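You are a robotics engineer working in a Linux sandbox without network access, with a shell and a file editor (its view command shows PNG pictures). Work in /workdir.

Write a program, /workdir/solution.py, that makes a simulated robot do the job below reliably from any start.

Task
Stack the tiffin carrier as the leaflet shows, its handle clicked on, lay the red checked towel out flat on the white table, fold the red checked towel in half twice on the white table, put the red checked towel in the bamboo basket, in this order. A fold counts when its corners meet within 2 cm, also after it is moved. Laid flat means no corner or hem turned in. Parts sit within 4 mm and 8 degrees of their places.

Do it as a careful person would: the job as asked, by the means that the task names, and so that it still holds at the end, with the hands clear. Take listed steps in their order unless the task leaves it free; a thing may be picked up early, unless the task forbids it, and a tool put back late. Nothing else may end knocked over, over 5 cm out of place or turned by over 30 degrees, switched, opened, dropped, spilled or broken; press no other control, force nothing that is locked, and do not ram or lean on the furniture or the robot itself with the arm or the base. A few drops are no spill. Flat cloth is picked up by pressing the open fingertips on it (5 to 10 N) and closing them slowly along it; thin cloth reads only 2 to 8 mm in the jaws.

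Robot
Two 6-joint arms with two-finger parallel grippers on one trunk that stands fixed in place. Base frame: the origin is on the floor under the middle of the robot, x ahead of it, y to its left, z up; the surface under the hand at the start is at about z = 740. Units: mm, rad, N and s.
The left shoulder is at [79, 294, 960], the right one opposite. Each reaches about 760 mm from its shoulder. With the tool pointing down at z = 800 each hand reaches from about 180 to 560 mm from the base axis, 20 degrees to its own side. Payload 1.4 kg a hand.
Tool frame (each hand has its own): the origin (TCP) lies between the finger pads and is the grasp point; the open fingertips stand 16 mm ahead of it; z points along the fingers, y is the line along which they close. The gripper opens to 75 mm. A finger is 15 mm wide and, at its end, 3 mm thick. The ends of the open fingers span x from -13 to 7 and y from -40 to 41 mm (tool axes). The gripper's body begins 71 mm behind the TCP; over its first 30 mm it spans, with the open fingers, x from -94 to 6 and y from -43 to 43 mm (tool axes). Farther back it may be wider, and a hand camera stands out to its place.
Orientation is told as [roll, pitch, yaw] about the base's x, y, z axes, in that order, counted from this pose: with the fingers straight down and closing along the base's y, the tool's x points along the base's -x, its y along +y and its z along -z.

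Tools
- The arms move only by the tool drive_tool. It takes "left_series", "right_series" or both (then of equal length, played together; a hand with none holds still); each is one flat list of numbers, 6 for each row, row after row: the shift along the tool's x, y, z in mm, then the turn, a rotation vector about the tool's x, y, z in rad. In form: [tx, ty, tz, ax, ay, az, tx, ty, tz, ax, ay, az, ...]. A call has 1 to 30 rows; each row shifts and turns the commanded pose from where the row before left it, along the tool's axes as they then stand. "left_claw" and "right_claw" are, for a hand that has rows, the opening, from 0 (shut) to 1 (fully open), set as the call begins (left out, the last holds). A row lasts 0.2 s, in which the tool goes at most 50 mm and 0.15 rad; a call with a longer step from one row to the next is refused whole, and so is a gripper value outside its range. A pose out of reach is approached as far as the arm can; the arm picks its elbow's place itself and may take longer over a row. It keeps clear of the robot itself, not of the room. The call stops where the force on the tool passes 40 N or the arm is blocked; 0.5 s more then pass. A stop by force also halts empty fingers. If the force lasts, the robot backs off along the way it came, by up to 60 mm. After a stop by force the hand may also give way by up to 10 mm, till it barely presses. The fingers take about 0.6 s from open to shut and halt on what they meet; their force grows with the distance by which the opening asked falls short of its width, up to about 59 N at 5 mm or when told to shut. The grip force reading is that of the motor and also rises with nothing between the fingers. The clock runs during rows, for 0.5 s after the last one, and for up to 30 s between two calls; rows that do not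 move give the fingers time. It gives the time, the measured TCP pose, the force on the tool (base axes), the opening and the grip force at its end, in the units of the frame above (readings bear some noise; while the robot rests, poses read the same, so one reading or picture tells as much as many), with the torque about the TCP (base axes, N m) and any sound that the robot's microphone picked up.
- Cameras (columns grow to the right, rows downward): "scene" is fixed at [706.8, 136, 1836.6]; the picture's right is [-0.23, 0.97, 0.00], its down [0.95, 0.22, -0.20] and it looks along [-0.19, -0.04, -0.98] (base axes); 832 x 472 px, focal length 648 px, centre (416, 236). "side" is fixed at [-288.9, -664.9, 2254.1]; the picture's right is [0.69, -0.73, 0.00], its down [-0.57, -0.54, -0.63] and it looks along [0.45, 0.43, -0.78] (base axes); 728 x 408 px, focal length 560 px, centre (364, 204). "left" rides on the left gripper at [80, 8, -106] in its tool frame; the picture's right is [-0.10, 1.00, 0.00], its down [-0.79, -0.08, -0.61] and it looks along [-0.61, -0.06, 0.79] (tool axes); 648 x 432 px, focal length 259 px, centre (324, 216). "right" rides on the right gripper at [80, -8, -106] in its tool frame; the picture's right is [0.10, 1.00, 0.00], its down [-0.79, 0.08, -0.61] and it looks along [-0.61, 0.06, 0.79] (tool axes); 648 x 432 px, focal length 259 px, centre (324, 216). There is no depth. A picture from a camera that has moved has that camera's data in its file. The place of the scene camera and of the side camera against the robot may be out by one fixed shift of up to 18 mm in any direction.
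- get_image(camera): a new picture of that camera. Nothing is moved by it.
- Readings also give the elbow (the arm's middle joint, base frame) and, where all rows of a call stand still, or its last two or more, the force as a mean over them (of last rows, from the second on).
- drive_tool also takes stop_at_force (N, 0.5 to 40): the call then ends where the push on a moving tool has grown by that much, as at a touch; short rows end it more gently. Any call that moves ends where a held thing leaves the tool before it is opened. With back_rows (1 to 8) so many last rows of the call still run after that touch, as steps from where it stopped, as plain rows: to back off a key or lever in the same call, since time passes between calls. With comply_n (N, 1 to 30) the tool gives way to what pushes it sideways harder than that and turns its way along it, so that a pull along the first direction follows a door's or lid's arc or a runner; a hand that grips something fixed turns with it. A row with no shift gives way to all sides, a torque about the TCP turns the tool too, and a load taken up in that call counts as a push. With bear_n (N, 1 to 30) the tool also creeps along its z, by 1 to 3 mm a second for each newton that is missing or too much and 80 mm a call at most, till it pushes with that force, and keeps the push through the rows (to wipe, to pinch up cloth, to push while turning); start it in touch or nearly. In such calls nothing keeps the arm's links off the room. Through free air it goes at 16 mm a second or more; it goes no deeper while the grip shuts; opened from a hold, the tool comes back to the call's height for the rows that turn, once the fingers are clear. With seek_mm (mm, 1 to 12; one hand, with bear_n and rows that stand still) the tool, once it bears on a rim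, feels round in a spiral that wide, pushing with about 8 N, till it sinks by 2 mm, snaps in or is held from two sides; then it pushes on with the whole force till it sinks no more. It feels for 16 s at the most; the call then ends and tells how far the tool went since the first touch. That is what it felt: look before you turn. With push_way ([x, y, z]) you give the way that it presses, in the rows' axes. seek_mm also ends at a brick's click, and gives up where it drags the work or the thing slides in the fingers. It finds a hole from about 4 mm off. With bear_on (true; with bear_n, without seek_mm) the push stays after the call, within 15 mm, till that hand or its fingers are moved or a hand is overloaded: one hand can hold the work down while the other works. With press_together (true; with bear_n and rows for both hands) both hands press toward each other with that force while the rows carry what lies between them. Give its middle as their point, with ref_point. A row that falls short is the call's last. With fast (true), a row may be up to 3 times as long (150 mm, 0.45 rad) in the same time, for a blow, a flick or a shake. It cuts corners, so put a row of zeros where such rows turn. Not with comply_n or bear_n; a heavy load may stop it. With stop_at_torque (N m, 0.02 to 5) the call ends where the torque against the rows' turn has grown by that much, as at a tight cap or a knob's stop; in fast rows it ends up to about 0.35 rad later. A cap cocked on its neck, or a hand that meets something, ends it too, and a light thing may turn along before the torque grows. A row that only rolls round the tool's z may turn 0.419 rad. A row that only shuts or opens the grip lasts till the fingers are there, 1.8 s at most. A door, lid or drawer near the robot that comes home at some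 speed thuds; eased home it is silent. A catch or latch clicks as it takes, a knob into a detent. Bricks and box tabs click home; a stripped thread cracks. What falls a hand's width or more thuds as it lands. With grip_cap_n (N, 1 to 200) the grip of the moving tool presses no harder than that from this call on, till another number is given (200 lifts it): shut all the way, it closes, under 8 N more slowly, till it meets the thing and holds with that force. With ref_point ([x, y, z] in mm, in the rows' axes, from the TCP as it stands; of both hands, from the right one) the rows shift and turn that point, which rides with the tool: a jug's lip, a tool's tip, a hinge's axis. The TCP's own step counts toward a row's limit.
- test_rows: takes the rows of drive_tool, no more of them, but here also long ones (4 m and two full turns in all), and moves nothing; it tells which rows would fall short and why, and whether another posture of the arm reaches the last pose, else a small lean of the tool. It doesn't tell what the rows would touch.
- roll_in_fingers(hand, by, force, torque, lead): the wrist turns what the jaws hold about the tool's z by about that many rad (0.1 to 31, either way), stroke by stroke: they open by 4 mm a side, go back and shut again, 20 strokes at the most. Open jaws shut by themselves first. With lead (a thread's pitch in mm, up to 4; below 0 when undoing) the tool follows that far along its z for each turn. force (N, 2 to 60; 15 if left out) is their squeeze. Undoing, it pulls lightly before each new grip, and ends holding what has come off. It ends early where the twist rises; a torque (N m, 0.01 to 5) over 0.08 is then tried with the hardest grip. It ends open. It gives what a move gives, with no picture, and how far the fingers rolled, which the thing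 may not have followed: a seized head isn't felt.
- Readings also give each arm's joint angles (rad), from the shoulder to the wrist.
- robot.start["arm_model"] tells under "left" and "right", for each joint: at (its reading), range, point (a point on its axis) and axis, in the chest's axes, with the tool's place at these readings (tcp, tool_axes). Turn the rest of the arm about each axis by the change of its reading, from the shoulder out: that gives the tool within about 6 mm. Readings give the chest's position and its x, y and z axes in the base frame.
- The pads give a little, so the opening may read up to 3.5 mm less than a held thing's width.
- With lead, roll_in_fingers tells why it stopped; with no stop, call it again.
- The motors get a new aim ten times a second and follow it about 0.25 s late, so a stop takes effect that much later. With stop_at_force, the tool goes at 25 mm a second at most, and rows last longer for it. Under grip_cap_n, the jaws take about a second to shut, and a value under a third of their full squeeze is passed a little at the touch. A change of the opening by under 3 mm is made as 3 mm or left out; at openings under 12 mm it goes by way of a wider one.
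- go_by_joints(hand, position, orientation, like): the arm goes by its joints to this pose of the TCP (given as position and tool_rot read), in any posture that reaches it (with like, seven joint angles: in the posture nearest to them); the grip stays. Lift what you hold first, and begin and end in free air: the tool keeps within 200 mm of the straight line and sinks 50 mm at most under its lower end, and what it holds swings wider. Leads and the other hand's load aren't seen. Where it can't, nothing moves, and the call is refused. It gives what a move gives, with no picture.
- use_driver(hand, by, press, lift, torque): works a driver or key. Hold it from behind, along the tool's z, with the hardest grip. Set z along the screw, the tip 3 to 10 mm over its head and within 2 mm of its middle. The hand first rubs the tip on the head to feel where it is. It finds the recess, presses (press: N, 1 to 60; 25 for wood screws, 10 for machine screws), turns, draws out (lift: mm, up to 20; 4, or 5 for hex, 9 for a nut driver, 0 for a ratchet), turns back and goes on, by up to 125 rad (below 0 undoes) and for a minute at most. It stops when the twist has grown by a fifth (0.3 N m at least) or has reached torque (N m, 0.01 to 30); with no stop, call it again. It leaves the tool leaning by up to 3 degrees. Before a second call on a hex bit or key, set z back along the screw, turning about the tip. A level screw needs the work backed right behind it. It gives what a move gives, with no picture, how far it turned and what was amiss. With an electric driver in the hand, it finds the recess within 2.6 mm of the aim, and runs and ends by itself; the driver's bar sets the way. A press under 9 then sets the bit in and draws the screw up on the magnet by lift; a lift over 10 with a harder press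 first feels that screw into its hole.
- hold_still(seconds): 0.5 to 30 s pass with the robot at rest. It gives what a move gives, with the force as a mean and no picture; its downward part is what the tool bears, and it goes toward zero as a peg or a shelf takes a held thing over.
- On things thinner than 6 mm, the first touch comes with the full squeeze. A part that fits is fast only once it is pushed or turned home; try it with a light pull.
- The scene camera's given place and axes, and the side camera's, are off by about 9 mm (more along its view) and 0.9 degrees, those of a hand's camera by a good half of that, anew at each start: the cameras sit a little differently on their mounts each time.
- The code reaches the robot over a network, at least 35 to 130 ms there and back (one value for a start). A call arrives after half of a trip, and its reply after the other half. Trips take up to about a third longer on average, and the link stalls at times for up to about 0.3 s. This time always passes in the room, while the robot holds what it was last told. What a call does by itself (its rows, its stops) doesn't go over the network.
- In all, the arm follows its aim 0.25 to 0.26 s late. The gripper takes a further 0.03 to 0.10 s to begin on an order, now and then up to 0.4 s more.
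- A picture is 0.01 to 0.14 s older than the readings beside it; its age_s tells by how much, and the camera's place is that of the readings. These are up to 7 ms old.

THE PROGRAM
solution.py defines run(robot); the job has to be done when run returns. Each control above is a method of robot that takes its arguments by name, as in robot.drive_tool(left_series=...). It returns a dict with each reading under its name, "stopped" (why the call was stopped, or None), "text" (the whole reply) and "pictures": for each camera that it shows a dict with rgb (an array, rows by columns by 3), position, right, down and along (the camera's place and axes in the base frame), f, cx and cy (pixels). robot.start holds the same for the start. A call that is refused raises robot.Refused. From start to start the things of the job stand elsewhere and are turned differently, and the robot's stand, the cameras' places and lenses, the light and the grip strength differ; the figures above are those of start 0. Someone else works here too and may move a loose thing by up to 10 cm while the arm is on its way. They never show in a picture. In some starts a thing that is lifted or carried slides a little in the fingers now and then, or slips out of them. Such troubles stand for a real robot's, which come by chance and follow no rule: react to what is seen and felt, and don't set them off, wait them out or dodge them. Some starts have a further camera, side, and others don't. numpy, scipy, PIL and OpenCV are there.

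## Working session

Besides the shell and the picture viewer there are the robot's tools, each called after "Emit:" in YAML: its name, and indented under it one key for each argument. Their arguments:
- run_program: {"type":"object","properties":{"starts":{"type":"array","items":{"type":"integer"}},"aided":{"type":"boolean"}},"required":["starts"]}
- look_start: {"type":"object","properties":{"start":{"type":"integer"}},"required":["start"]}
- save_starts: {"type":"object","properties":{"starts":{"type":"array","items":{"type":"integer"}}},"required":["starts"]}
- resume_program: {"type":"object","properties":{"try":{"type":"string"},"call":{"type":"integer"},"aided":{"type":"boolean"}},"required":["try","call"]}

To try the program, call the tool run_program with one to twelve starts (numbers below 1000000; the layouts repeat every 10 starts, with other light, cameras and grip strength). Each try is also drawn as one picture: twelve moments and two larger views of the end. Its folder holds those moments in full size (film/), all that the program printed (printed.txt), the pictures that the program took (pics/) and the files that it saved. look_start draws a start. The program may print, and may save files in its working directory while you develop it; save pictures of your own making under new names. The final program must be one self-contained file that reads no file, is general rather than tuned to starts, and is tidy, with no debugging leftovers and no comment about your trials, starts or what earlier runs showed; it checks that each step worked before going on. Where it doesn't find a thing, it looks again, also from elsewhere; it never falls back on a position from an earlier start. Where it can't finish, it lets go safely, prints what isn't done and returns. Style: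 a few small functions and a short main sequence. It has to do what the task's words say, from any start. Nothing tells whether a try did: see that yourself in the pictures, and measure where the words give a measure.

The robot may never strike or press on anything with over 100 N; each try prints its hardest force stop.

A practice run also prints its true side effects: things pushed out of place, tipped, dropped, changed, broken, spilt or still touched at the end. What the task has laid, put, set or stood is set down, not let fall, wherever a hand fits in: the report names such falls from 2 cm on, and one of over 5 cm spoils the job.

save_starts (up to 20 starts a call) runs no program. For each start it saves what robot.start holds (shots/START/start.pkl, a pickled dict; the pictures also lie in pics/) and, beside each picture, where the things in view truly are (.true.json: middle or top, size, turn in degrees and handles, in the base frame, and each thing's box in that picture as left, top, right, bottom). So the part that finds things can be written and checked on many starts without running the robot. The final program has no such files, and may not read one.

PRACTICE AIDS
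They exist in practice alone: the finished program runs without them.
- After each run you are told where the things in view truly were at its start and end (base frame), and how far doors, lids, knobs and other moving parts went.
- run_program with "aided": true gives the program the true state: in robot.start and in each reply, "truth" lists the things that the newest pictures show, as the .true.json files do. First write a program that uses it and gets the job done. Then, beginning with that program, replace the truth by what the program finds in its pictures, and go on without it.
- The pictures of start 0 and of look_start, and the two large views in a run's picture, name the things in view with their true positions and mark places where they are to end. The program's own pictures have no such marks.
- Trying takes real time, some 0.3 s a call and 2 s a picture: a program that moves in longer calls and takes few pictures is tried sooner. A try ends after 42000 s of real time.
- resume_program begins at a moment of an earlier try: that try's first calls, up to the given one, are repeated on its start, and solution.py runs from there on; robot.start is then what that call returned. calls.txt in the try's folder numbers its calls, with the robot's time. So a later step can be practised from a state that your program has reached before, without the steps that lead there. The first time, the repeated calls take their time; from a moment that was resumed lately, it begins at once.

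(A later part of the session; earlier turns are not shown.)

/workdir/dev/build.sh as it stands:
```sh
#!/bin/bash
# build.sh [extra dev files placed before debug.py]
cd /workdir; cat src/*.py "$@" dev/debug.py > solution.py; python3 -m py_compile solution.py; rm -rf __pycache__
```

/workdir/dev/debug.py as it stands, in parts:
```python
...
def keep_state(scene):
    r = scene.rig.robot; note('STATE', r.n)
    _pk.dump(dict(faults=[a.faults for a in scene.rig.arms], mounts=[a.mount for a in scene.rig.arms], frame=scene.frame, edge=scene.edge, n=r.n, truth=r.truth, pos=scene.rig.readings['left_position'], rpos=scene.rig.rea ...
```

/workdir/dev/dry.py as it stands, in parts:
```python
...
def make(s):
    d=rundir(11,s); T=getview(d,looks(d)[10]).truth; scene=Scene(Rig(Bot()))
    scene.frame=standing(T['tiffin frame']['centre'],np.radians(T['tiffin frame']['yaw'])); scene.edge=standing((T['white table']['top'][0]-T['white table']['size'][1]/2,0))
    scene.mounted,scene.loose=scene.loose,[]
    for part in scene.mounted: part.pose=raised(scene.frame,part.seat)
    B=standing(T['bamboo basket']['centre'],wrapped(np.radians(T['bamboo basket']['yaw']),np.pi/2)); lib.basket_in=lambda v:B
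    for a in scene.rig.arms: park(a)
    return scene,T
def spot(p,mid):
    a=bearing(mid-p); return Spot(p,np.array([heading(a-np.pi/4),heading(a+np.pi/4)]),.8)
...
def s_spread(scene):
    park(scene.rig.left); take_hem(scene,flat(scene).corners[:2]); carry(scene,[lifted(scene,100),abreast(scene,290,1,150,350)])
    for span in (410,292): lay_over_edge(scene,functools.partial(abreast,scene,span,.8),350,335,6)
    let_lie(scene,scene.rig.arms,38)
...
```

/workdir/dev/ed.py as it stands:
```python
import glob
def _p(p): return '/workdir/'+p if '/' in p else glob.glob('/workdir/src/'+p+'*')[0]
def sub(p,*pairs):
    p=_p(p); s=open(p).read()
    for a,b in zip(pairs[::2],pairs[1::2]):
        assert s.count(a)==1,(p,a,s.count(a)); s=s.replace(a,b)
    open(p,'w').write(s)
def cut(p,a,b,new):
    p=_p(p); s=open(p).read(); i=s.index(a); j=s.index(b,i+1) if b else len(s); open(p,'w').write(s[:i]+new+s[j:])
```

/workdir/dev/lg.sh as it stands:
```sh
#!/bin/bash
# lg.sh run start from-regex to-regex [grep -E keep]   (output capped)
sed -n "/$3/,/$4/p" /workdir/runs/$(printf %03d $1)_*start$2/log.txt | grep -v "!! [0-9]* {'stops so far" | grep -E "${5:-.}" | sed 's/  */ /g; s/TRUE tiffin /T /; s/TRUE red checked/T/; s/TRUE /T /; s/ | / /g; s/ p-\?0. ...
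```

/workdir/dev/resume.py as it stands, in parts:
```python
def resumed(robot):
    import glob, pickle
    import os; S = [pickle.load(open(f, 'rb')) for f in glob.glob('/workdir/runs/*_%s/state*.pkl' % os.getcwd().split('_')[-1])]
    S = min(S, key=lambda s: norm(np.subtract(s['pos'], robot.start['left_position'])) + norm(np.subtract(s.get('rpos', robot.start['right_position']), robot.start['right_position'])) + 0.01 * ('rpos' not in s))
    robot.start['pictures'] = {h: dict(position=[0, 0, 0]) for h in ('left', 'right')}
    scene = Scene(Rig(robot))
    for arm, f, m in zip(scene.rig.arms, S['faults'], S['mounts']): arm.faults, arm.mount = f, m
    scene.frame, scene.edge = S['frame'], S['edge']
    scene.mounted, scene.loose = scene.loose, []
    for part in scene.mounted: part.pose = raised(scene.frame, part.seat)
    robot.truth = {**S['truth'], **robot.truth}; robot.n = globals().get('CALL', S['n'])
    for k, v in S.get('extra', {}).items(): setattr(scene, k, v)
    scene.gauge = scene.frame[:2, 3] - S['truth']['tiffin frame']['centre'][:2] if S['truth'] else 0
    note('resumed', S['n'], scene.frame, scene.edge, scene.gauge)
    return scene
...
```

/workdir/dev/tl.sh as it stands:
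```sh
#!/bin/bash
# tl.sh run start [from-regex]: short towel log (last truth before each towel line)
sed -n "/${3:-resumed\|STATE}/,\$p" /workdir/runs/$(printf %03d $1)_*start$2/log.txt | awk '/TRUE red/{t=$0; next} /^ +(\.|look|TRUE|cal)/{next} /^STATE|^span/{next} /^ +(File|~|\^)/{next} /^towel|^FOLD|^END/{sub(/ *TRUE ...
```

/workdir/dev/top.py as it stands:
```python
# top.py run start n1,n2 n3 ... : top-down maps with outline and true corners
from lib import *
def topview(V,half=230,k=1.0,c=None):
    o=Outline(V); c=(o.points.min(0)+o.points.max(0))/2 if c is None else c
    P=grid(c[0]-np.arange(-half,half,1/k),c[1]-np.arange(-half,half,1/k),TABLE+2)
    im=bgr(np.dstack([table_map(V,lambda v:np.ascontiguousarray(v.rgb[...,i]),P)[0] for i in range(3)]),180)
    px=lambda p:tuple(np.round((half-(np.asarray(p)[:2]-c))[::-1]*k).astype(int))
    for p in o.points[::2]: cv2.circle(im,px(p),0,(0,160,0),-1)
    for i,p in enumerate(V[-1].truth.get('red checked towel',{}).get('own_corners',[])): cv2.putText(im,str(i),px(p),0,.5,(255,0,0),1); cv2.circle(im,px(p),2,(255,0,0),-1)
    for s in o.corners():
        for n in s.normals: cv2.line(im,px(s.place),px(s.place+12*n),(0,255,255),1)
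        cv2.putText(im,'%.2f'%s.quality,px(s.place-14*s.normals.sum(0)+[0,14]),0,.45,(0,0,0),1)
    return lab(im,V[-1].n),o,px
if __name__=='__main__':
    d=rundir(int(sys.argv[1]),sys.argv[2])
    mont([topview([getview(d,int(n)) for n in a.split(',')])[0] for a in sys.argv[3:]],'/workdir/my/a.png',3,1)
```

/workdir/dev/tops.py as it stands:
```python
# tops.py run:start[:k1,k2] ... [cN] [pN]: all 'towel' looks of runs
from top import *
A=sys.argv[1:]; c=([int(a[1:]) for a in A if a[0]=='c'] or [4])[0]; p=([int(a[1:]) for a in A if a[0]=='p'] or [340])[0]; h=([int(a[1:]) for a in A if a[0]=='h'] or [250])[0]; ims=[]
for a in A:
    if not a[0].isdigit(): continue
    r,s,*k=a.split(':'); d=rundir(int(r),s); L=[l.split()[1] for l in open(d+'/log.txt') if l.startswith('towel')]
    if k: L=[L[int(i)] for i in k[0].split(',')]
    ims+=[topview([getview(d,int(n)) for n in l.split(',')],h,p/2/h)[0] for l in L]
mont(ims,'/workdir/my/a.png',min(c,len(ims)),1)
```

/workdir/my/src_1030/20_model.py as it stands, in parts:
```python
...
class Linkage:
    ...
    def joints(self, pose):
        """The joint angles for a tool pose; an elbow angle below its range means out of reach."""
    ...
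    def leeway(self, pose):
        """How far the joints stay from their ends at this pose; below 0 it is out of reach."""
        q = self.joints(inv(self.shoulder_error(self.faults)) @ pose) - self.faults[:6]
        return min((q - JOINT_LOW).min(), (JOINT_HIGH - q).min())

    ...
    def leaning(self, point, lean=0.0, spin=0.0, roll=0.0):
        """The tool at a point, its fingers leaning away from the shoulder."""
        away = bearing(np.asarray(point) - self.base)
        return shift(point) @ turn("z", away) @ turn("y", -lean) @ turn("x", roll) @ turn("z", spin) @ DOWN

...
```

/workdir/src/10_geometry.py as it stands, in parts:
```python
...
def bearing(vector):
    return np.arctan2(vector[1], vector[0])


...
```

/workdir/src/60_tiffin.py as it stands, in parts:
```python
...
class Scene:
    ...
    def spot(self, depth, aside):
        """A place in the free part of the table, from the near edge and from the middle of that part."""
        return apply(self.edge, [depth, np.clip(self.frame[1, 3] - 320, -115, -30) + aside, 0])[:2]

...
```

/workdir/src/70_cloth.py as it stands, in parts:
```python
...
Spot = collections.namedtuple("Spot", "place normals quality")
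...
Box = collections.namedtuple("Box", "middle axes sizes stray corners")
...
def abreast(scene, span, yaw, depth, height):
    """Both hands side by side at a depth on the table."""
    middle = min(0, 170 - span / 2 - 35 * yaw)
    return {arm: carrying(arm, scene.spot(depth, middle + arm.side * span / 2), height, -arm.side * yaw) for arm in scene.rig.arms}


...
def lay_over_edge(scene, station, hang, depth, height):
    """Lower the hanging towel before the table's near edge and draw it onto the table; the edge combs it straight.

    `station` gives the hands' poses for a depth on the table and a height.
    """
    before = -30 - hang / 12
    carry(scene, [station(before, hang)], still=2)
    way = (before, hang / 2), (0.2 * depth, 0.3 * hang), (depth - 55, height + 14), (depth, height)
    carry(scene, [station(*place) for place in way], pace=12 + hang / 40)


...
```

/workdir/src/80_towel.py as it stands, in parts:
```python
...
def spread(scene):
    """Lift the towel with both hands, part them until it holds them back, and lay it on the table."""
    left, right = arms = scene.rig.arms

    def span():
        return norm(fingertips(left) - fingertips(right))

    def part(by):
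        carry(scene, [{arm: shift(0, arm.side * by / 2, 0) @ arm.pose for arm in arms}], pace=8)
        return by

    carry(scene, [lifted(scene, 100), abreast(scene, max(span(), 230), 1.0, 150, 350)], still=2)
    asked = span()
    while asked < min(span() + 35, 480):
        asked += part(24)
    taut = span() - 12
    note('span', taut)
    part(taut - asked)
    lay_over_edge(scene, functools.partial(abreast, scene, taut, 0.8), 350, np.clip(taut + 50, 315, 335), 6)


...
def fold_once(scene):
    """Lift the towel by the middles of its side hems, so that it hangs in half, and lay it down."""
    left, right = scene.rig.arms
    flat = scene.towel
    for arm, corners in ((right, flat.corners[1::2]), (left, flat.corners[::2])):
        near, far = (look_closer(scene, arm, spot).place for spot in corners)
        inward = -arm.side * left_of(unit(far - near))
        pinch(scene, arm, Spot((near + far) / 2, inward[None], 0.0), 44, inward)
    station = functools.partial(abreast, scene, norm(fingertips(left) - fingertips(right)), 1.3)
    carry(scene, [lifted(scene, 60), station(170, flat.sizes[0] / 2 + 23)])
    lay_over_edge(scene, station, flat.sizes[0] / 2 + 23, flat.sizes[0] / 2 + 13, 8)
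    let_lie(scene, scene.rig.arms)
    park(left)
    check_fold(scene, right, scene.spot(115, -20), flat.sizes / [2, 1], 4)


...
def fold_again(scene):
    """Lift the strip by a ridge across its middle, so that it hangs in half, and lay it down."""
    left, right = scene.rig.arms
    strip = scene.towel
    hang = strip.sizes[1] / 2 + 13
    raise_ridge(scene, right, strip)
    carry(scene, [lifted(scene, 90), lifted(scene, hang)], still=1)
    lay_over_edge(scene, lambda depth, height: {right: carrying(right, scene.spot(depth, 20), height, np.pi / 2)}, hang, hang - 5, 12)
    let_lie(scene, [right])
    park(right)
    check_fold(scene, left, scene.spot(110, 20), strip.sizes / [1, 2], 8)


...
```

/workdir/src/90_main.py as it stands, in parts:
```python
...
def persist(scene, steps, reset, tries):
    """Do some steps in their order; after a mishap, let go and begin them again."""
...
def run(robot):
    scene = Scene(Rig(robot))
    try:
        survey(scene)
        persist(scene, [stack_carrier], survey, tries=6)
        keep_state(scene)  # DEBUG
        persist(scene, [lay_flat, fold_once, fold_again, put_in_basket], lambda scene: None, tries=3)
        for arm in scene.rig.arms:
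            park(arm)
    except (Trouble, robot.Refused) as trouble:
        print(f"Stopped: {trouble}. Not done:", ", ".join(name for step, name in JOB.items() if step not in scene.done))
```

```bash
cd /workdir/dev; python3 - <<'E'
from ed import *
sub('70_cloth','min(0, 170 - span / 2 - 35 * yaw)','min(0, 145 - span / 2)')
sub('60_tiffin','self.frame[1, 3] - 320, -115, -30','self.frame[1, 3] - 335, -140, -30')
sub('80_towel','scene.spot(115, -20)','scene.spot(115, 0)','scene.spot(depth, 20), height, np.pi / 2','scene.spot(depth, 30), height, np.pi / 2','scene.spot(110, 20)','scene.spot(110, 30)')
E
cat > t39.py <<'E'
exec(open('dry.py').read().split('for s in (20')[0])
scene,T=make(16); a=scene.rig.right
for h in (350,175):
    p=scene.spot(-59,-60-205); print(p,a.joints(a.leaning(np.r_[p,740+h],0,.8-bearing(p-a.base[:2]))),a.leeway(a.leaning(np.r_[p,740+h],0,.8-bearing(p-a.base[:2]))))
E
python3 t39.py; python3 dry.py | cut -c1-300
```

```text
[ 171. -295.] [ 0.25 -0.36  1.66  1.84 -0.    0.55] -0.30574506407850977
[ 171. -295.] [ 0.25 -0.48  2.45  1.18 -0.    0.55] 0.3583819092891647
20 330.0 [387. 261.] 43 104 159 202 247
21 330.0 [420. 300.] 42 104 158 200 245
22 330.0 [428. 251.] 43 104 159 202 248
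13 330.0 [406. 300.] 42 104 158 200 245
24 280.0 [370. 300.] 42 104 158 200 243
25 330.0 [439. 398.] 42 103 157 200 244
16 230.0 [326. 352.] 42 s_spread: a place is out of the right hand's reach [('s_spread', 43), ('lay_over_edge', 224), ('abreast', 200), ('carrying', 190), ('easy', 99)] 134 177 221
27 330.0 [398. 264.] 43 104 159 202 247
28 330.0 [420. 350.] 42 103 157 200 245
29 330.0 [420. 250.] 43 104 160 202 247
```

```bash
cd /workdir/dev; python3 - <<'E'
from ed import *
sub('70_cloth','before = -30 - hang / 12','before = max(-30 - hang / 12, 190 - scene.edge[0, 3])')
sub('80_towel','taut, 0.8), 350, np.clip','taut, 0.8), min(345, 690 - taut), np.clip')
sub('dev/dry.py','.8),350,335,6)','.8),min(345,690-span),335,6)','for span in (410,292)','for span in (430,350,292)')
E
python3 dry.py | cut -c1-300; cat > x20.py <<'E'
def run(robot):
    scene = resumed(robot)
    persist(scene, [lay_flat, fold_once, fold_again, put_in_basket][globals().get('FIRST', 0):], lambda scene: None, tries=1)
E
./build.sh dev/resume.py dev/x20.py
```

```text
20 330.0 [387. 261.] 43 117 172 215 260
21 330.0 [420. 300.] 42 116 170 213 257
22 330.0 [428. 251.] 43 116 172 215 260
13 330.0 [406. 300.] 42 116 170 213 258
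24 280.0 [370. 300.] 42 116 170 213 256
25 330.0 [439. 398.] 42 116 170 213 257
16 230.0 [326. 352.] 42 116 170 212 256
27 330.0 [398. 264.] 43 117 172 215 260
28 330.0 [420. 350.] 42 116 170 213 258
29 330.0 [420. 250.] 43 s_spread: the left hand finds no free way [('s_spread', 43), ('lay_over_edge', 224), ('carry', 212)] 152 194 239
```

Emit:
resume_program:
  try: "011_start20"
  call: 316
  aided: true

```text
start 20: the program ran to its end; ended at 472 s after 70 calls; force stops 0; side effects: none; picture: runs/036_start20/film.png
truly, at the start (base frame, mm): tiffin frame middle [387.0, 261.0, 831.0], turned 100.0 degrees; rice tier middle [437.0, -59.0, 766.0], turned -166.0 degrees; rendang tier middle [420.0, 98.0, 766.0], turned 180.0 degrees; green bean tier middle [529.0, 249.0, 766.0], turned -93.0 degrees; tiffin lid middle [610.0, -94.0, 753.0], turned -92.0 degrees; tiffin handle middle [571.0, 60.0, 749.0], turned -96.0 degrees; red checked towel middle [499.0, -306.0, 760.0], its own corners [[603.0, -285.0, 746.0], [523.0, -346.0, 741.0], [386.0, -354.0, 741.0], [516.0, -252.0, 784.0]], 20% lying open; white table top [737.0, 240.0, 740.0], turned -90.0 degrees; towel basket top [535.0, 496.0, 744.0], turned -93.0 degrees; bamboo basket middle [535.0, 496.0, 757.0], turned -93.0 degrees
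truly, at the end (base frame, mm): tiffin frame middle [387.0, 261.0, 831.0], turned 100.0 degrees; rice tier middle [386.0, 261.0, 770.0], turned 99.0 degrees; rendang tier middle [386.0, 260.0, 816.0], turned -80.0 degrees; green bean tier middle [386.0, 261.0, 862.0], turned -80.0 degrees; tiffin lid middle [388.0, 259.0, 895.0], turned -35.0 degrees; tiffin handle middle [387.0, 261.0, 923.0], turned 100.0 degrees; red checked towel middle [581.0, -117.0, 745.0], its own corners [[486.0, -156.0, 741.0], [392.0, -12.0, 741.0], [636.0, 35.0, 743.0], [660.0, -196.0, 741.0]], 61% lying open; white table top [737.0, 240.0, 740.0], turned -90.0 degrees; towel basket top [535.0, 496.0, 744.0], turned -93.0 degrees; bamboo basket middle [535.0, 496.0, 757.0], turned -93.0 degrees; leaflet middle [805.0, 174.0, 873.0], turned -96.0 degrees
^^^^^^^^^^^^^^^^^^^^^^^^^^^^^^^^^^^^^^^^^^^^^^^^^^^^^^^^^^^^^^^^^^^^^^^^^^^^^^^^^^^^^^^^^^^^^^^^^^^^
_pickle.PicklingError: Can't pickle <class '<run_path>.Box'>: import of module '<run_path>' failed
```

```bash
cd /workdir/dev; rm ../runs/036_start20/state38*.pkl; ls ../runs/036_start20/*.pkl; python3 - <<'E'
from ed import *
sub('dev/debug.py',"extra={k: getattr(scene, k) for k in ('towel', 'basket') if hasattr(scene, k)}","box=None if scene.towel is None else (*scene.towel[:4], [tuple(s) for s in scene.towel.corners])")
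sub('dev/resume.py',"    for k, v in S.get('extra', {}).items(): setattr(scene, k, v)\n","    if S.get('box'): scene.towel = Box(*S['box'][:4], [Spot(*s) for s in S['box'][4]])\n")
sub('dev/tl.sh','/^STATE|^span/{next} ','')
E
./tl.sh 36 20; python3 tops.py 36:20 c4 p380
```

```text
../runs/036_start20/state321.pkl
resumed 316 <390.2 260.7 740.0 | y-79.8 p0.0> <324.0 0.0 740.0 | y-0.5 p0.0 r0.0> [3,-0]
STEP lay_flat

towel 319,321 ([468,-204] 0.72) ([392,-349] 0.29) ([593,-375] 0.05) ([605,-281] 0.04) ([453,-377] 0.00)
STATE 321
box [513,-307] [180,119] 33.50 (0.70 0.29 0.01 0.00)
box [513,-307] [180,119] 33.50 (0.70 0.29 0.01 0.00)
close 323 ([469,-201] 0.64) ([589,-403] 0.34) ([609,-278] 0.03)
gather right <476.9 -231.4 759.0 | y5.2 p0.0> 46.00 2.60 333
  T ([[544,-237,741],[397,-125,744],[411,-280,741],[684,-359,747]],0.49,775)
towel 339 ([399,-126] 0.78) ([415,-286] 0.00) ([453,-330] 0.00)
close 341 ([419,-303] 0.00) ([461,-345] 0.00)
gather left <495.6 -161.0 757.7 | y-13.2 p-45.8> 46.00 2.20 349
span 277.90
  T ([[531,-76,741],[602,143,742],[384,-113,741],[663,-172,752]],0,770)
towel 360 ([390,-108] 0.86) ([753,-247] 0.00)
close 362 ([390,-110] 0.87) ([711,-222] 0.05)
gather left <419.7 -104.1 759.8 | y-78.5 p-18.3> 46.00 1.90 371
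span 252.64
  T ([[486,-156,741],[392,-12,741],[636,35,743],[660,-196,741]],0.61,774)
towel 384,386 ([399,-9] 0.81) ([481,-240] 0.74) ([680,43] 0.00) ([728,-241] 0.00)
STATE 386
Traceback (most recent call last):
_pickle.PicklingError: Can't pickle <class '<run_path>.Box'>: import of module '<run_path>' failed

real 578.75
```

View /workdir/my/a.png

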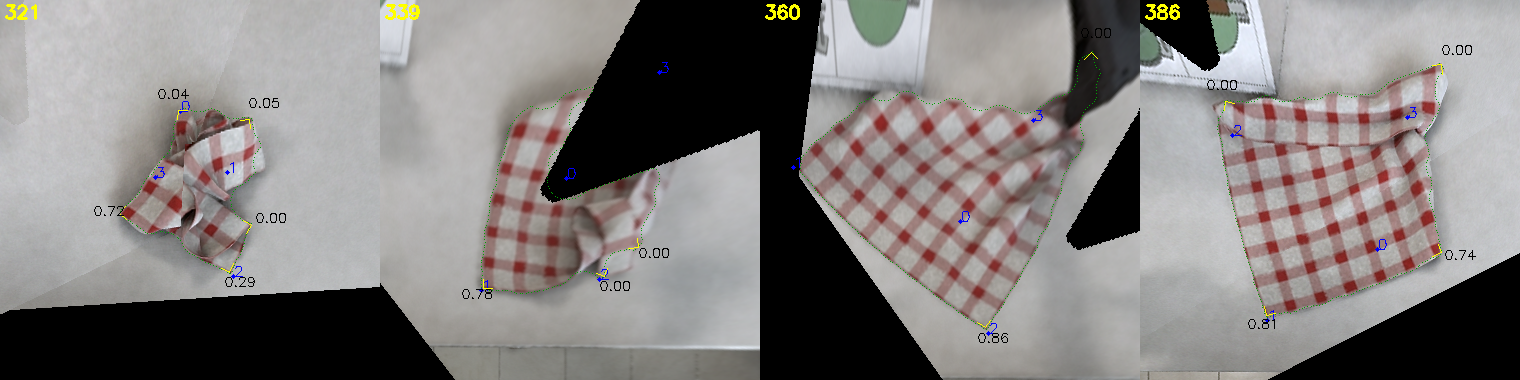

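```bash
cd /workdir/dev; sed -i 's/lambda scene: None, tries=3/lambda scene: None, tries=1/' ../src/90_main.py; sed -i 's/    for _ in range(10):\r\?$/    for _ in range(7):/' ../src/80_towel.py; ./build.sh
```

```text
(no output)
```

Emit:
run_program:
  starts: [30,31,32,33,34,35,36,37,38,39]
  aided: true

```text
start 30: the program ran to its end; ended at 531 s after 431 calls; force stops 0; side effects: serbet on the floor; picture: runs/037_start30/film.png
truly, at the start (base frame, mm): tiffin frame middle [387.0, 261.0, 831.0], turned 100.0 degrees; rice tier middle [437.0, -59.0, 766.0], turned -166.0 degrees; rendang tier middle [420.0, 98.0, 766.0], turned 180.0 degrees; green bean tier middle [529.0, 249.0, 766.0], turned -93.0 degrees; tiffin lid middle [610.0, -93.0, 753.0], turned -92.0 degrees; tiffin handle middle [571.0, 60.0, 749.0], turned -96.0 degrees; red checked towel middle [499.0, -306.0, 760.0], its own corners [[603.0, -285.0, 746.0], [523.0, -346.0, 741.0], [386.0, -353.0, 741.0], [516.0, -252.0, 784.0]], 20% lying open; white table top [737.0, 240.0, 740.0], turned -90.0 degrees; towel basket top [535.0, 496.0, 744.0], turned -93.0 degrees; bamboo basket middle [535.0, 496.0, 757.0], turned -93.0 degrees
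truly, at the end (base frame, mm): tiffin frame middle [386.0, 261.0, 831.0], turned 98.0 degrees; rice tier middle [386.0, 261.0, 770.0], turned 98.0 degrees; rendang tier middle [387.0, 261.0, 816.0], turned -82.0 degrees; green bean tier middle [387.0, 262.0, 862.0], turned -82.0 degrees; tiffin lid middle [387.0, 261.0, 895.0], turned -11.0 degrees; tiffin handle middle [386.0, 261.0, 923.0], turned 98.0 degrees; red checked towel middle [288.0, -89.0, 21.0], its own corners [[384.0, -99.0, 3.0], [431.0, -224.0, 5.0], [353.0, -45.0, 13.0], [152.0, 20.0, 47.0]], 33% lying open; white table top [737.0, 240.0, 740.0], turned -90.0 degrees; towel basket top [535.0, 496.0, 744.0], turned -93.0 degrees; bamboo basket middle [535.0, 496.0, 757.0], turned -93.0 degrees
Stopped: the fingers do not catch the towel. Not done: laying the towel flat, the first fold, the second fold, putting the towel in the basket

start 31: the program ran to its end; ended at 725 s after 553 calls; force stops 0; side effects: none; picture: runs/037_start31/film.png
truly, at the start (base frame, mm): tiffin frame middle [420.0, 300.0, 831.0], turned -90.0 degrees; rice tier middle [429.0, -43.0, 766.0], turned -1.0 degrees; rendang tier middle [434.0, 124.0, 766.0], turned 140.0 degrees; green bean tier middle [560.0, 300.0, 766.0], turned -90.0 degrees; tiffin lid middle [602.0, -73.0, 753.0], turned -126.0 degrees; tiffin handle middle [563.0, 105.0, 749.0], turned -87.0 degrees; red checked towel middle [536.0, -263.0, 761.0], its own corners [[626.0, -210.0, 749.0], [569.0, -285.0, 741.0], [440.0, -346.0, 741.0], [552.0, -217.0, 772.0]], 20% lying open; white table top [737.0, 290.0, 740.0], turned -90.0 degrees; towel basket top [497.0, 543.0, 744.0], turned -96.0 degrees
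truly, at the end (base frame, mm): tiffin frame middle [417.0, 299.0, 831.0], turned -92.0 degrees; rice tier middle [418.0, 299.0, 770.0], turned -92.0 degrees; rendang tier middle [417.0, 300.0, 816.0], turned -92.0 degrees; green bean tier middle [417.0, 298.0, 862.0], turned -92.0 degrees; tiffin lid middle [417.0, 298.0, 895.0], turned -125.0 degrees; tiffin handle middle [417.0, 299.0, 923.0], turned 87.0 degrees; red checked towel middle [520.0, -41.0, 741.0], its own corners [[349.0, -205.0, 742.0], [674.0, -203.0, 752.0], [679.0, 118.0, 741.0], [361.0, 125.0, 741.0]], 100% lying open; white table top [737.0, 290.0, 740.0], turned -90.0 degrees; towel basket top [497.0, 543.0, 744.0], turned -96.0 degrees; banana leaf bundle middle [1055.0, -160.0, 904.0], turned -91.0 degrees
Stopped: the left hand is blocked. Not done: laying the towel flat, the first fold, the second fold, putting the towel in the basket

start 32: the program ran to its end; ended at 983 s after 711 calls; force stops 0; side effects: none; picture: runs/037_start32/film.png
truly, at the start (base frame, mm): tiffin frame middle [428.0, 251.0, 831.0], turned -90.0 degrees; rice tier middle [435.0, -61.0, 766.0], turned -174.0 degrees; rendang tier middle [440.0, 104.0, 766.0], turned 178.0 degrees; green bean tier middle [560.0, 250.0, 766.0], turned -90.0 degrees; tiffin lid middle [587.0, -80.0, 753.0], turned -93.0 degrees; tiffin handle middle [580.0, 66.0, 749.0], turned -93.0 degrees; red checked towel middle [529.0, -257.0, 761.0], its own corners [[620.0, -216.0, 749.0], [563.0, -285.0, 741.0], [431.0, -335.0, 741.0], [567.0, -179.0, 741.0]], 20% lying open; white table top [737.0, 240.0, 740.0], turned -90.0 degrees; towel basket top [486.0, 472.0, 744.0], turned -81.0 degrees; bamboo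 basket middle [486.0, 472.0, 757.0], turned -81.0 degrees
truly, at the end (base frame, mm): tiffin frame middle [428.0, 251.0, 831.0], turned -90.0 degrees; rice tier middle [428.0, 252.0, 770.0], turned 90.0 degrees; rendang tier middle [428.0, 251.0, 816.0], turned -90.0 degrees; green bean tier middle [427.0, 252.0, 862.0], turned -89.0 degrees; tiffin lid middle [429.0, 251.0, 895.0], turned -2.0 degrees; tiffin handle middle [428.0, 251.0, 923.0], turned -89.0 degrees; red checked towel middle [560.0, -94.0, 743.0], its own corners [[391.0, -146.0, 741.0], [688.0, -261.0, 755.0], [743.0, 21.0, 763.0], [428.0, 92.0, 742.0]], 85% lying open; white table top [737.0, 240.0, 740.0], turned -90.0 degrees; towel basket top [486.0, 472.0, 744.0], turned -81.0 degrees; leaflet middle [804.0, 200.0, 873.0], turned -81.0 degrees; banana leaf bundle middle [1055.0, -210.0, 904.0], turned -91.0 degrees
Stopped: the towel does not lie flat. Not done: laying the towel flat, the first fold, the second fold, putting the towel in the basket

start 33: the program ran to its end; ended at 770 s after 587 calls; force stops 0; side effects: none; picture: runs/037_start33/film.png
truly, at the start (base frame, mm): tiffin frame middle [406.0, 300.0, 831.0], turned -87.0 degrees; rice tier middle [465.0, -51.0, 766.0], turned -87.0 degrees; rendang tier middle [434.0, 122.0, 766.0], turned 172.0 degrees; green bean tier middle [560.0, 300.0, 766.0], turned -90.0 degrees; tiffin lid middle [612.0, -50.0, 753.0], turned -156.0 degrees; tiffin handle middle [560.0, 119.0, 749.0], turned -102.0 degrees; red checked towel middle [473.0, -262.0, 759.0], its own corners [[576.0, -227.0, 747.0], [503.0, -283.0, 741.0], [353.0, -303.0, 741.0], [509.0, -189.0, 752.0]], 23% lying open; white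 table top [737.0, 290.0, 740.0], turned -90.0 degrees; towel basket top [479.0, 548.0, 744.0], turned -77.0 degrees; bamboo basket middle [479.0, 548.0, 757.0], turned -77.0 degrees
truly, at the end (base frame, mm): tiffin frame middle [382.0, 257.0, 831.0], turned -88.0 degrees; rice tier middle [383.0, 256.0, 770.0], turned 92.0 degrees; rendang tier middle [382.0, 257.0, 816.0], turned -88.0 degrees; green bean tier middle [382.0, 258.0, 862.0], turned -88.0 degrees; tiffin lid middle [381.0, 256.0, 895.0], turned -175.0 degrees; tiffin handle middle [382.0, 257.0, 923.0], turned -87.0 degrees; red checked towel middle [554.0, -122.0, 742.0], its own corners [[717.0, -287.0, 749.0], [678.0, -11.0, 753.0], [391.0, 50.0, 741.0], [398.0, -282.0, 741.0]], 96% lying open; white table top [737.0, 290.0, 740.0], turned -90.0 degrees; towel basket top [479.0, 548.0, 744.0], turned -77.0 degrees; bamboo basket middle [479.0, 548.0, 757.0], turned -77.0 degrees; banana leaf bundle middle [1055.0, -160.0, 904.0], turned -91.0 degrees
Stopped: the towel is out of the right hand's reach. Not done: laying the towel flat, the first fold, the second fold, putting the towel in the basket

start 34: the program ran to its end; ended at 519 s after 366 calls; force stops 0; side effects: none; picture: runs/037_start34/film.png
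truly, at the start (base frame, mm): tiffin frame middle [370.0, 300.0, 831.0], turned -90.0 degrees; rice tier middle [385.0, -10.0, 766.0], turned 180.0 degrees; rendang tier middle [397.0, 132.0, 766.0], turned 3.0 degrees; green bean tier middle [536.0, 322.0, 766.0], turned 177.0 degrees; tiffin lid middle [546.0, -29.0, 753.0], turned 178.0 degrees; tiffin handle middle [515.0, 167.0, 749.0], turned -86.0 degrees; red checked towel middle [442.0, -256.0, 762.0], its own corners [[532.0, -211.0, 754.0], [478.0, -286.0, 741.0], [331.0, -328.0, 741.0], [457.0, -193.0, 746.0]], 20% lying open; white table top [687.0, 290.0, 740.0], turned -90.0 degrees; towel basket top [441.0, 542.0, 744.0], turned -107.0 degrees; bamboo basket middle [441.0, 542.0, 757.0], turned -107.0 degrees
truly, at the end (base frame, mm): tiffin frame middle [369.0, 300.0, 831.0], turned -91.0 degrees; rice tier middle [368.0, 300.0, 770.0], turned 89.0 degrees; rendang tier middle [368.0, 301.0, 816.0], turned 89.0 degrees; green bean tier middle [369.0, 301.0, 862.0], turned -91.0 degrees; tiffin lid middle [369.0, 302.0, 895.0], turned 143.0 degrees; tiffin handle middle [515.0, 167.0, 749.0], turned -86.0 degrees; red checked towel middle [442.0, -256.0, 762.0], its own corners [[532.0, -211.0, 754.0], [478.0, -286.0, 741.0], [331.0, -328.0, 741.0], [457.0, -193.0, 746.0]], 20% lying open; white table top [687.0, 290.0, 740.0], turned -90.0 degrees; leaflet middle [808.0, 268.0, 873.0], turned -90.0 degrees; bamboo basket middle [441.0, 542.0, 757.0], turned -107.0 degrees
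Stopped: the lid is out of reach. Not done: stacking the tiffin carrier, laying the towel flat, the first fold, the second fold, putting the towel in the basket

start 35: the program ran to its end; ended at 822 s after 590 calls; force stops 0; side effects: none; picture: runs/037_start35/film.png
truly, at the start (base frame, mm): tiffin frame middle [416.0, 352.0, 831.0], turned -90.0 degrees; rice tier middle [466.0, 29.0, 766.0], turned 1.0 degrees; rendang tier middle [439.0, 195.0, 766.0], turned 175.0 degrees; green bean tier middle [569.0, 353.0, 766.0], turned -97.0 degrees; tiffin lid middle [642.0, 22.0, 753.0], turned 119.0 degrees; tiffin handle middle [580.0, 185.0, 749.0], turned -99.0 degrees; red checked towel middle [466.0, -245.0, 760.0], its own corners [[522.0, -164.0, 751.0], [500.0, -269.0, 741.0], [382.0, -347.0, 741.0], [472.0, -179.0, 741.0]], 20% lying open; white table top [737.0, 340.0, 740.0], turned -90.0 degrees; towel basket top [479.0, 593.0, 744.0], turned -92.0 degrees; bamboo basket middle [479.0, 593.0, 757.0], turned -92.0 degrees
truly, at the end (base frame, mm): tiffin frame middle [415.0, 351.0, 831.0], turned -91.0 degrees; rice tier middle [414.0, 352.0, 770.0], turned -91.0 degrees; rendang tier middle [415.0, 352.0, 816.0], turned -91.0 degrees; green bean tier middle [416.0, 351.0, 862.0], turned -91.0 degrees; tiffin lid middle [418.0, 350.0, 895.0], turned 113.0 degrees; tiffin handle middle [415.0, 351.0, 923.0], turned 89.0 degrees; red checked towel middle [474.0, 594.0, 749.0], its own corners [[423.0, 675.0, 745.0], [405.0, 662.0, 745.0], [375.0, 663.0, 745.0], [373.0, 654.0, 763.0]], 28% lying open; white table top [737.0, 340.0, 740.0], turned -90.0 degrees; towel basket top [479.0, 593.0, 744.0], turned -92.0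 degrees; bamboo basket middle [479.0, 593.0, 757.0], turned -92.0 degrees

start 36: the program ran to its end; ended at 335 s after 279 calls; force stops 0; side effects: none; picture: runs/037_start36/film.png
truly, at the start (base frame, mm): tiffin frame middle [326.0, 352.0, 831.0], turned -95.0 degrees; rice tier middle [339.0, 7.0, 766.0], turned -149.0 degrees; rendang tier middle [348.0, 190.0, 766.0], turned -176.0 degrees; green bean tier middle [486.0, 340.0, 766.0], turned 1.0 degrees; tiffin lid middle [500.0, 25.0, 753.0], turned -90.0 degrees; tiffin handle middle [475.0, 195.0, 749.0], turned -85.0 degrees; red checked towel middle [387.0, -244.0, 758.0], its own corners [[505.0, -234.0, 748.0], [433.0, -285.0, 741.0], [258.0, -280.0, 741.0], [367.0, -119.0, 741.0]], 27% lying open; white table top [637.0, 340.0, 740.0], turned -90.0 degrees; towel basket top [391.0, 596.0, 744.0], turned -109.0 degrees; bamboo basket middle [391.0, 596.0, 757.0], turned -109.0 degrees
truly, at the end (base frame, mm): tiffin frame middle [326.0, 352.0, 831.0], turned -95.0 degrees; rice tier middle [325.0, 351.0, 770.0], turned -95.0 degrees; rendang tier middle [325.0, 351.0, 816.0], turned -95.0 degrees; green bean tier middle [325.0, 351.0, 862.0], turned 85.0 degrees; tiffin lid middle [327.0, 351.0, 895.0], turned -100.0 degrees; tiffin handle middle [326.0, 352.0, 923.0], turned 85.0 degrees; red checked towel middle [437.0, -241.0, 744.0], its own corners [[483.0, -154.0, 741.0], [282.0, -93.0, 742.0], [336.0, -170.0, 742.0], [546.0, -320.0, 742.0]], 60% lying open; white table top [637.0, 340.0, 740.0], turned -90.0 degrees; towel basket top [391.0, 596.0, 744.0], turned -109.0 degrees; wrapping paper ream middle [955.0, -440.0, 896.0], turned -90.0 degrees
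Stopped: the left hand is blocked. Not done: laying the towel flat, the first fold, the second fold, putting the towel in the basket

start 37: the program ran to its end; ended at 567 s after 288 calls; force stops 0; side effects: none; picture: runs/037_start37/film.png
truly, at the start (base frame, mm): tiffin frame middle [398.0, 264.0, 831.0], turned 178.0 degrees; rice tier middle [411.0, -41.0, 766.0], turned -170.0 degrees; rendang tier middle [420.0, 107.0, 766.0], turned -171.0 degrees; green bean tier middle [573.0, 303.0, 766.0], turned -81.0 degrees; tiffin lid middle [587.0, -45.0, 753.0], turned -84.0 degrees; tiffin handle middle [572.0, 103.0, 749.0], turned -108.0 degrees; red checked towel middle [567.0, -236.0, 762.0], its own corners [[655.0, -186.0, 747.0], [591.0, -258.0, 741.0], [456.0, -296.0, 741.0], [591.0, -181.0, 769.0]], 20% lying open; white table top [737.0, 290.0, 740.0], turned -90.0 degrees; towel basket top [452.0, 534.0, 744.0], turned -92.0 degrees; bamboo basket middle [452.0, 534.0, 757.0], turned -92.0 degrees
truly, at the end (base frame, mm): tiffin frame middle [400.0, 264.0, 831.0], turned 178.0 degrees; rice tier middle [401.0, 263.0, 770.0], turned 178.0 degrees; rendang tier middle [401.0, 262.0, 816.0], turned 178.0 degrees; green bean tier middle [541.0, 254.0, 766.0], turned -80.0 degrees; tiffin lid middle [587.0, -45.0, 753.0], turned -84.0 degrees; tiffin handle middle [572.0, 103.0, 749.0], turned -108.0 degrees; red checked towel middle [567.0, -236.0, 762.0], its own corners [[655.0, -186.0, 747.0], [591.0, -258.0, 741.0], [456.0, -296.0, 741.0], [591.0, -181.0, 769.0]], 20% lying open; white table top [737.0, 290.0, 740.0], turned -90.0 degrees; towel basket top [452.0, 534.0, 744.0], turned -92.0 degrees; leaflet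 middle [809.0, 247.0, 873.0], turned -102.0 degrees; bamboo basket middle [452.0, 534.0, 757.0], turned -92.0 degrees
Stopped: the left hand finds no free way. Not done: stacking the tiffin carrier, laying the towel flat, the first fold, the second fold, putting the towel in the basket

start 38: the program ran to its end; ended at 908 s after 688 calls; force stops 0; side effects: none; picture: runs/037_start38/film.png
truly, at the start (base frame, mm): tiffin frame middle [420.0, 350.0, 831.0], turned -90.0 degrees; rice tier middle [401.0, 11.0, 766.0], turned 113.0 degrees; rendang tier middle [413.0, 201.0, 766.0], turned 175.0 degrees; green bean tier middle [589.0, 351.0, 766.0], turned -97.0 degrees; tiffin lid middle [613.0, -6.0, 753.0], turned 4.0 degrees; tiffin handle middle [576.0, 161.0, 749.0], turned -82.0 degrees; red checked towel middle [498.0, -240.0, 765.0], its own corners [[575.0, -178.0, 751.0], [527.0, -248.0, 741.0], [424.0, -337.0, 741.0], [532.0, -185.0, 766.0]], 18% lying open; white table top [737.0, 340.0, 740.0], turned -90.0 degrees; towel basket top [479.0, 602.0, 744.0], turned -76.0 degrees
truly, at the end (base frame, mm): tiffin frame middle [419.0, 351.0, 831.0], turned -85.0 degrees; rice tier middle [420.0, 350.0, 770.0], turned -85.0 degrees; rendang tier middle [420.0, 351.0, 816.0], turned -85.0 degrees; green bean tier middle [419.0, 350.0, 862.0], turned 95.0 degrees; tiffin lid middle [421.0, 351.0, 895.0], turned -14.0 degrees; tiffin handle middle [419.0, 351.0, 923.0], turned 96.0 degrees; red checked towel middle [528.0, -22.0, 745.0], its own corners [[640.0, 133.0, 741.0], [616.0, -173.0, 748.0], [339.0, -144.0, 748.0], [416.0, -3.0, 741.0]], 68% lying open; white table top [737.0, 340.0, 740.0], turned -90.0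 degrees; towel basket top [479.0, 602.0, 744.0], turned -76.0 degrees; leaflet middle [855.0, 293.0, 873.0], turned -92.0 degrees; banana leaf bundle middle [1055.0, -110.0, 904.0], turned -91.0 degrees
Stopped: the towel does not lie flat. Not done: laying the towel flat, the first fold, the second fold, putting the towel in the basket

start 39: the program ran to its end; ended at 410 s after 321 calls; force stops 0; side effects: none; picture: runs/037_start39/film.png
truly, at the start (base frame, mm): tiffin frame middle [420.0, 250.0, 831.0], turned -90.0 degrees; rice tier middle [441.0, -83.0, 766.0], turned 21.0 degrees; rendang tier middle [404.0, 87.0, 766.0], turned 93.0 degrees; green bean tier middle [560.0, 250.0, 766.0], turned -90.0 degrees; tiffin lid middle [610.0, -94.0, 753.0], turned -95.0 degrees; tiffin handle middle [571.0, 71.0, 749.0], turned -92.0 degrees; red checked towel middle [569.0, -303.0, 762.0], its own corners [[670.0, -248.0, 750.0], [600.0, -325.0, 741.0], [478.0, -380.0, 741.0], [575.0, -252.0, 776.0]], 21% lying open; white table top [737.0, 240.0, 740.0], turned -90.0 degrees; towel basket top [465.0, 463.0, 744.0], turned -88.0 degrees; bamboo basket middle [465.0, 463.0, 757.0], turned -88.0 degrees
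truly, at the end (base frame, mm): tiffin frame middle [419.0, 250.0, 831.0], turned -91.0 degrees; rice tier middle [420.0, 251.0, 770.0], turned -91.0 degrees; rendang tier middle [418.0, 251.0, 816.0], turned 89.0 degrees; green bean tier middle [419.0, 251.0, 862.0], turned -91.0 degrees; tiffin lid middle [420.0, 252.0, 895.0], turned -78.0 degrees; tiffin handle middle [419.0, 250.0, 923.0], turned -91.0 degrees; red checked towel middle [476.0, -299.0, 746.0], its own corners [[293.0, -176.0, 739.0], [448.0, -225.0, 741.0], [695.0, -387.0, 744.0], [422.0, -216.0, 744.0]], 39% lying open; white table top [737.0, 240.0, 740.0], turned -90.0 degrees; towel basket top [465.0, 463.0, 744.0], turned -88.0 degrees; wrapping paper ream middle [1055.0, -540.0, 896.0], turned -90.0 degrees; banana leaf bundle middle [1055.0, -210.0, 904.0], turned -91.0 degrees
Stopped: the left hand is blocked. Not done: laying the towel flat, the first fold, the second fold, putting the towel in the basket
```

```bash
cd /workdir/dev; for s in 30 31 32 33 34 35 36 37 38 39; do echo "$s $(grep -h '^real' ../runs/037_start$s/log.txt) $(grep -h -m1 '^STATE' ../runs/037_start$s/log.txt)"; grep -h TROUBLE ../runs/037_start$s/log.txt | cut -c1-170; done; CAP=2200 ./lg.sh 37 34 "take lid" "real" "^(take|seat|inspect|TROUBLE|survey|held)|lid" | head -22; echo; CAP=2500 ./lg.sh 37 37 "survey" "real" "^(take|inspect|TROUBLE|survey|found|frame)|TRUE (green|tiffin frame)" | head -24
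```

```text
30 real 1614.29 STATE 292
TROUBLE the rice tier is not where it was (stack_carrier put_on take)
TROUBLE the fingers do not catch the towel (lay_flat open_out pinch)
31 real 2050.19 STATE 375
TROUBLE the frame is not where it was (stack_carrier put_on check_frame)
TROUBLE the left hand is blocked (stack_carrier put_on stand_up take move settle)
TROUBLE the left hand is blocked (lay_flat open_out take_hem pinch gather move settle)
32 real 3519.06 STATE 342
TROUBLE the frame is not where it was (stack_carrier put_on check_frame)
TROUBLE the towel does not lie flat (lay_flat)
33 real 2621.51 STATE 325
TROUBLE the towel is out of the right hand's reach (lay_flat open_out take_hem pinch)
34 real 754.56 
TROUBLE the rice tier is not where it was (stack_carrier put_on take)
TROUBLE the handle is not where it was (stack_carrier put_on stand_up take)
TROUBLE the lid is out of reach (stack_carrier put_on bring_closer)
TROUBLE the fingers did not close on the lid properly (stack_carrier put_on take)
TROUBLE the fingers did not close on the lid properly (stack_carrier put_on take)
TROUBLE the lid is out of reach (stack_carrier put_on bring_closer)
35 real 3245.67 STATE 230
36 real 773.06 STATE 243
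TROUBLE the left hand is blocked (lay_flat open_out take_next_corner pinch gather move settle)
37 real 891.89 
TROUBLE the green bean tier is not where it was (stack_carrier put_on take)
TROUBLE the green bean tier is out of reach (stack_carrier put_on bring_closer)
TROUBLE the green bean tier is out of reach (stack_carrier put_on bring_closer)
TROUBLE the green bean tier is out of reach (stack_carrier put_on bring_closer)
TROUBLE the green bean tier is out of reach (stack_carrier put_on bring_closer)
TROUBLE the left hand finds no free way (stack_carrier put_on travel)
38 real 2848.61 STATE 464
TROUBLE the left hand is blocked (stack_carrier put_on stand_up take move settle)
TROUBLE the handle has not clicked on (stack_carrier put_on click_on)
TROUBLE the towel does not lie flat (lay_flat)
39 real 947.43 STATE 261
TROUBLE the left hand is blocked (lay_flat open_out take_next_corner pinch gather move settle)
take lid left <-3.2 0.0 29.9 y0.0 p-28.6 r0.0> <539.8 -29.5 y-26.9> <363.2 299.1 882.0 y-61.5>
 T lid ([546,-28,753],178,0)
 T lid ([541,-24,796],178,2)
 T lid ([544,-25,807],178,1)
 T lid ([546,-26,811],178,1)
held <-1.7 0.2 31.7 y0.0 p-29.1 r-0.1>
 T lid ([468,357,954],144,1)
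held <-1.9 0.4 31.7 y0.0 p-28.8 r-0.1>
 T lid ([371,304,952],143,0)
 T lid ([370,303,913],143,1)
 T lid ([369,302,910],143,0)
 T lid ([370,302,902],144,0)
 T lid ([369,302,895],143,0)
seat <0.3 -0.3 -1.4 y0.3 p0.1 r-0.1>
inspect <362.9 298.4 y88.8> <2.5 0.0 -0.0 y-1.4 p0.2 r0.9>
take handle left <64.0 10.0 -9.1 y90.0 p42.4 r0.0> <502.6 166.0 749.0 y-86.4 p0.0 r90.0> <426.8 60.8 762.8 y135.0 p0.0 r2.9>
TROUBLE the handle is not where it was (stack_carrier put_on stand_up take)
survey <591.2 279.8 y88.5> <591.2 279.8 882.0 y88.5> <502.4 165.8 749.0 y-85.7 p0.0 r90.0>
inspect <592.4 280.2 y80.7> <0.3 -13.9 18.6 y6.3 p-4.3 r37.7>
TROUBLE the lid is out of reach (stack_carrier put_on bring_closer)
survey <588.1 279.6 y85.0> None <502.4 165.5 749.0 y-85.7 p0.0 r90.0>
inspect <588.8 279.0 y87.0> <-6.7 -2.6 8.1 y-2.7 p-5.5 r14.9>

survey <397.5 255.9 y-2.3> <408.1 -48.4 y9.9> <418.7 99.3 y8.5> <572.7 293.6 y-80.8> <583.0 -53.7 y173.8> <562.8 95.1 749.0 y-108.7 p0.0 r90.0>
take rice tier left <-18.0 48.8 53.1 y14.9 p-8.6 r0.0> <408.1 -48.4 y9.9> <397.5 255.9 744.0 y-2.3>
frame 0.31 0.30
 T frame ([399,264,831],178,0)
 T frame ([400,264,831],178,0)
inspect <398.6 255.3 y-2.2> <1.0 0.6 0.0 y-0.1 p-0.1 r1.6>
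take rendang tier left <-18.3 48.7 53.2 y14.9 p-12.6 r0.0> <418.7 99.3 y8.5> <398.6 255.3 790.0 y-2.2>
frame <399.6 255.8 744.0 y-2.3 p-0.1 r1.6> <399.0 257.9 744.0 y-1.2 p-0.1 r1.6>
inspect <398.8 254.6 y-2.1> <1.4 0.0 -1.0 y-0.1 p-0.2 r0.7>
take green bean tier left <-13.5 -50.2 53.1 y-9.7 p-8.6 r0.0> <572.7 293.6 y-80.8> <398.8 254.6 836.0 y-2.1>
 T green bean tier ([541,254,766],-81,0)
TROUBLE the green bean tier is not where it was (stack_carrier put_on take)
survey <398.4 254.8 y-2.5> <398.4 254.8 790.0 y-2.5> <539.6 245.6 y-80.1> <581.8 -53.5 y165.9> <562.3 96.0 749.0 y-108.7 p0.0 r90.0>
inspect <398.2 254.8 y-1.9> <1.1 -0.2 -1.1 y-0.6 p-0.4 r0.5>
TROUBLE the green bean tier is out of reach (stack_carrier put_on bring_closer)
survey <398.5 255.1 y-2.2> <398.5 255.1 790.0 y-2.2> <539.9 245.4 y-80.6> <582.5 -53.7 y167.8> <562.2 95.5 749.0 y-108.4 p0.0 r90.0>
inspect <398.4 254.6 y-2.1> <1.3 -0.1 -0.7 y-0.1 p-0.4 r0.6>
TROUBLE the green bean tier is out of reach (stack_carrier put_on bring_closer)
survey <399.8 255.3 y-2.2> <399.8 255.3 790.0 y-2.2> <540.3 246.4 y-80.4> <582.9 -53.4 y164.2> <563.0 96.3 749.0 y-108.4 p0.0 r90.0>
inspect <398.7 254.8 y-2.2> <1.6 -0.4 -1.3 y-0.1 p-0.6 r0.2>
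TROUBLE the green bean tier is out of reach (stack_carrier put_on bring_closer)
survey <399.7 254.6 y-2.4> <399.7 254.6 790.0 y-2.4> <540.9 245.6 y-80.4> <583.2 -53.9 y69.3> <563.1 95.9 749.0 y-108.6 p0.0 r90.0>
inspect <399.2 255.0 y-2.2> <1.5 -0.7 -1.7 y-0.2 p-0.5 r-0.1>
TROUBLE the green bean tier is out of reach (stack_carrier put_on bring_closer)
```

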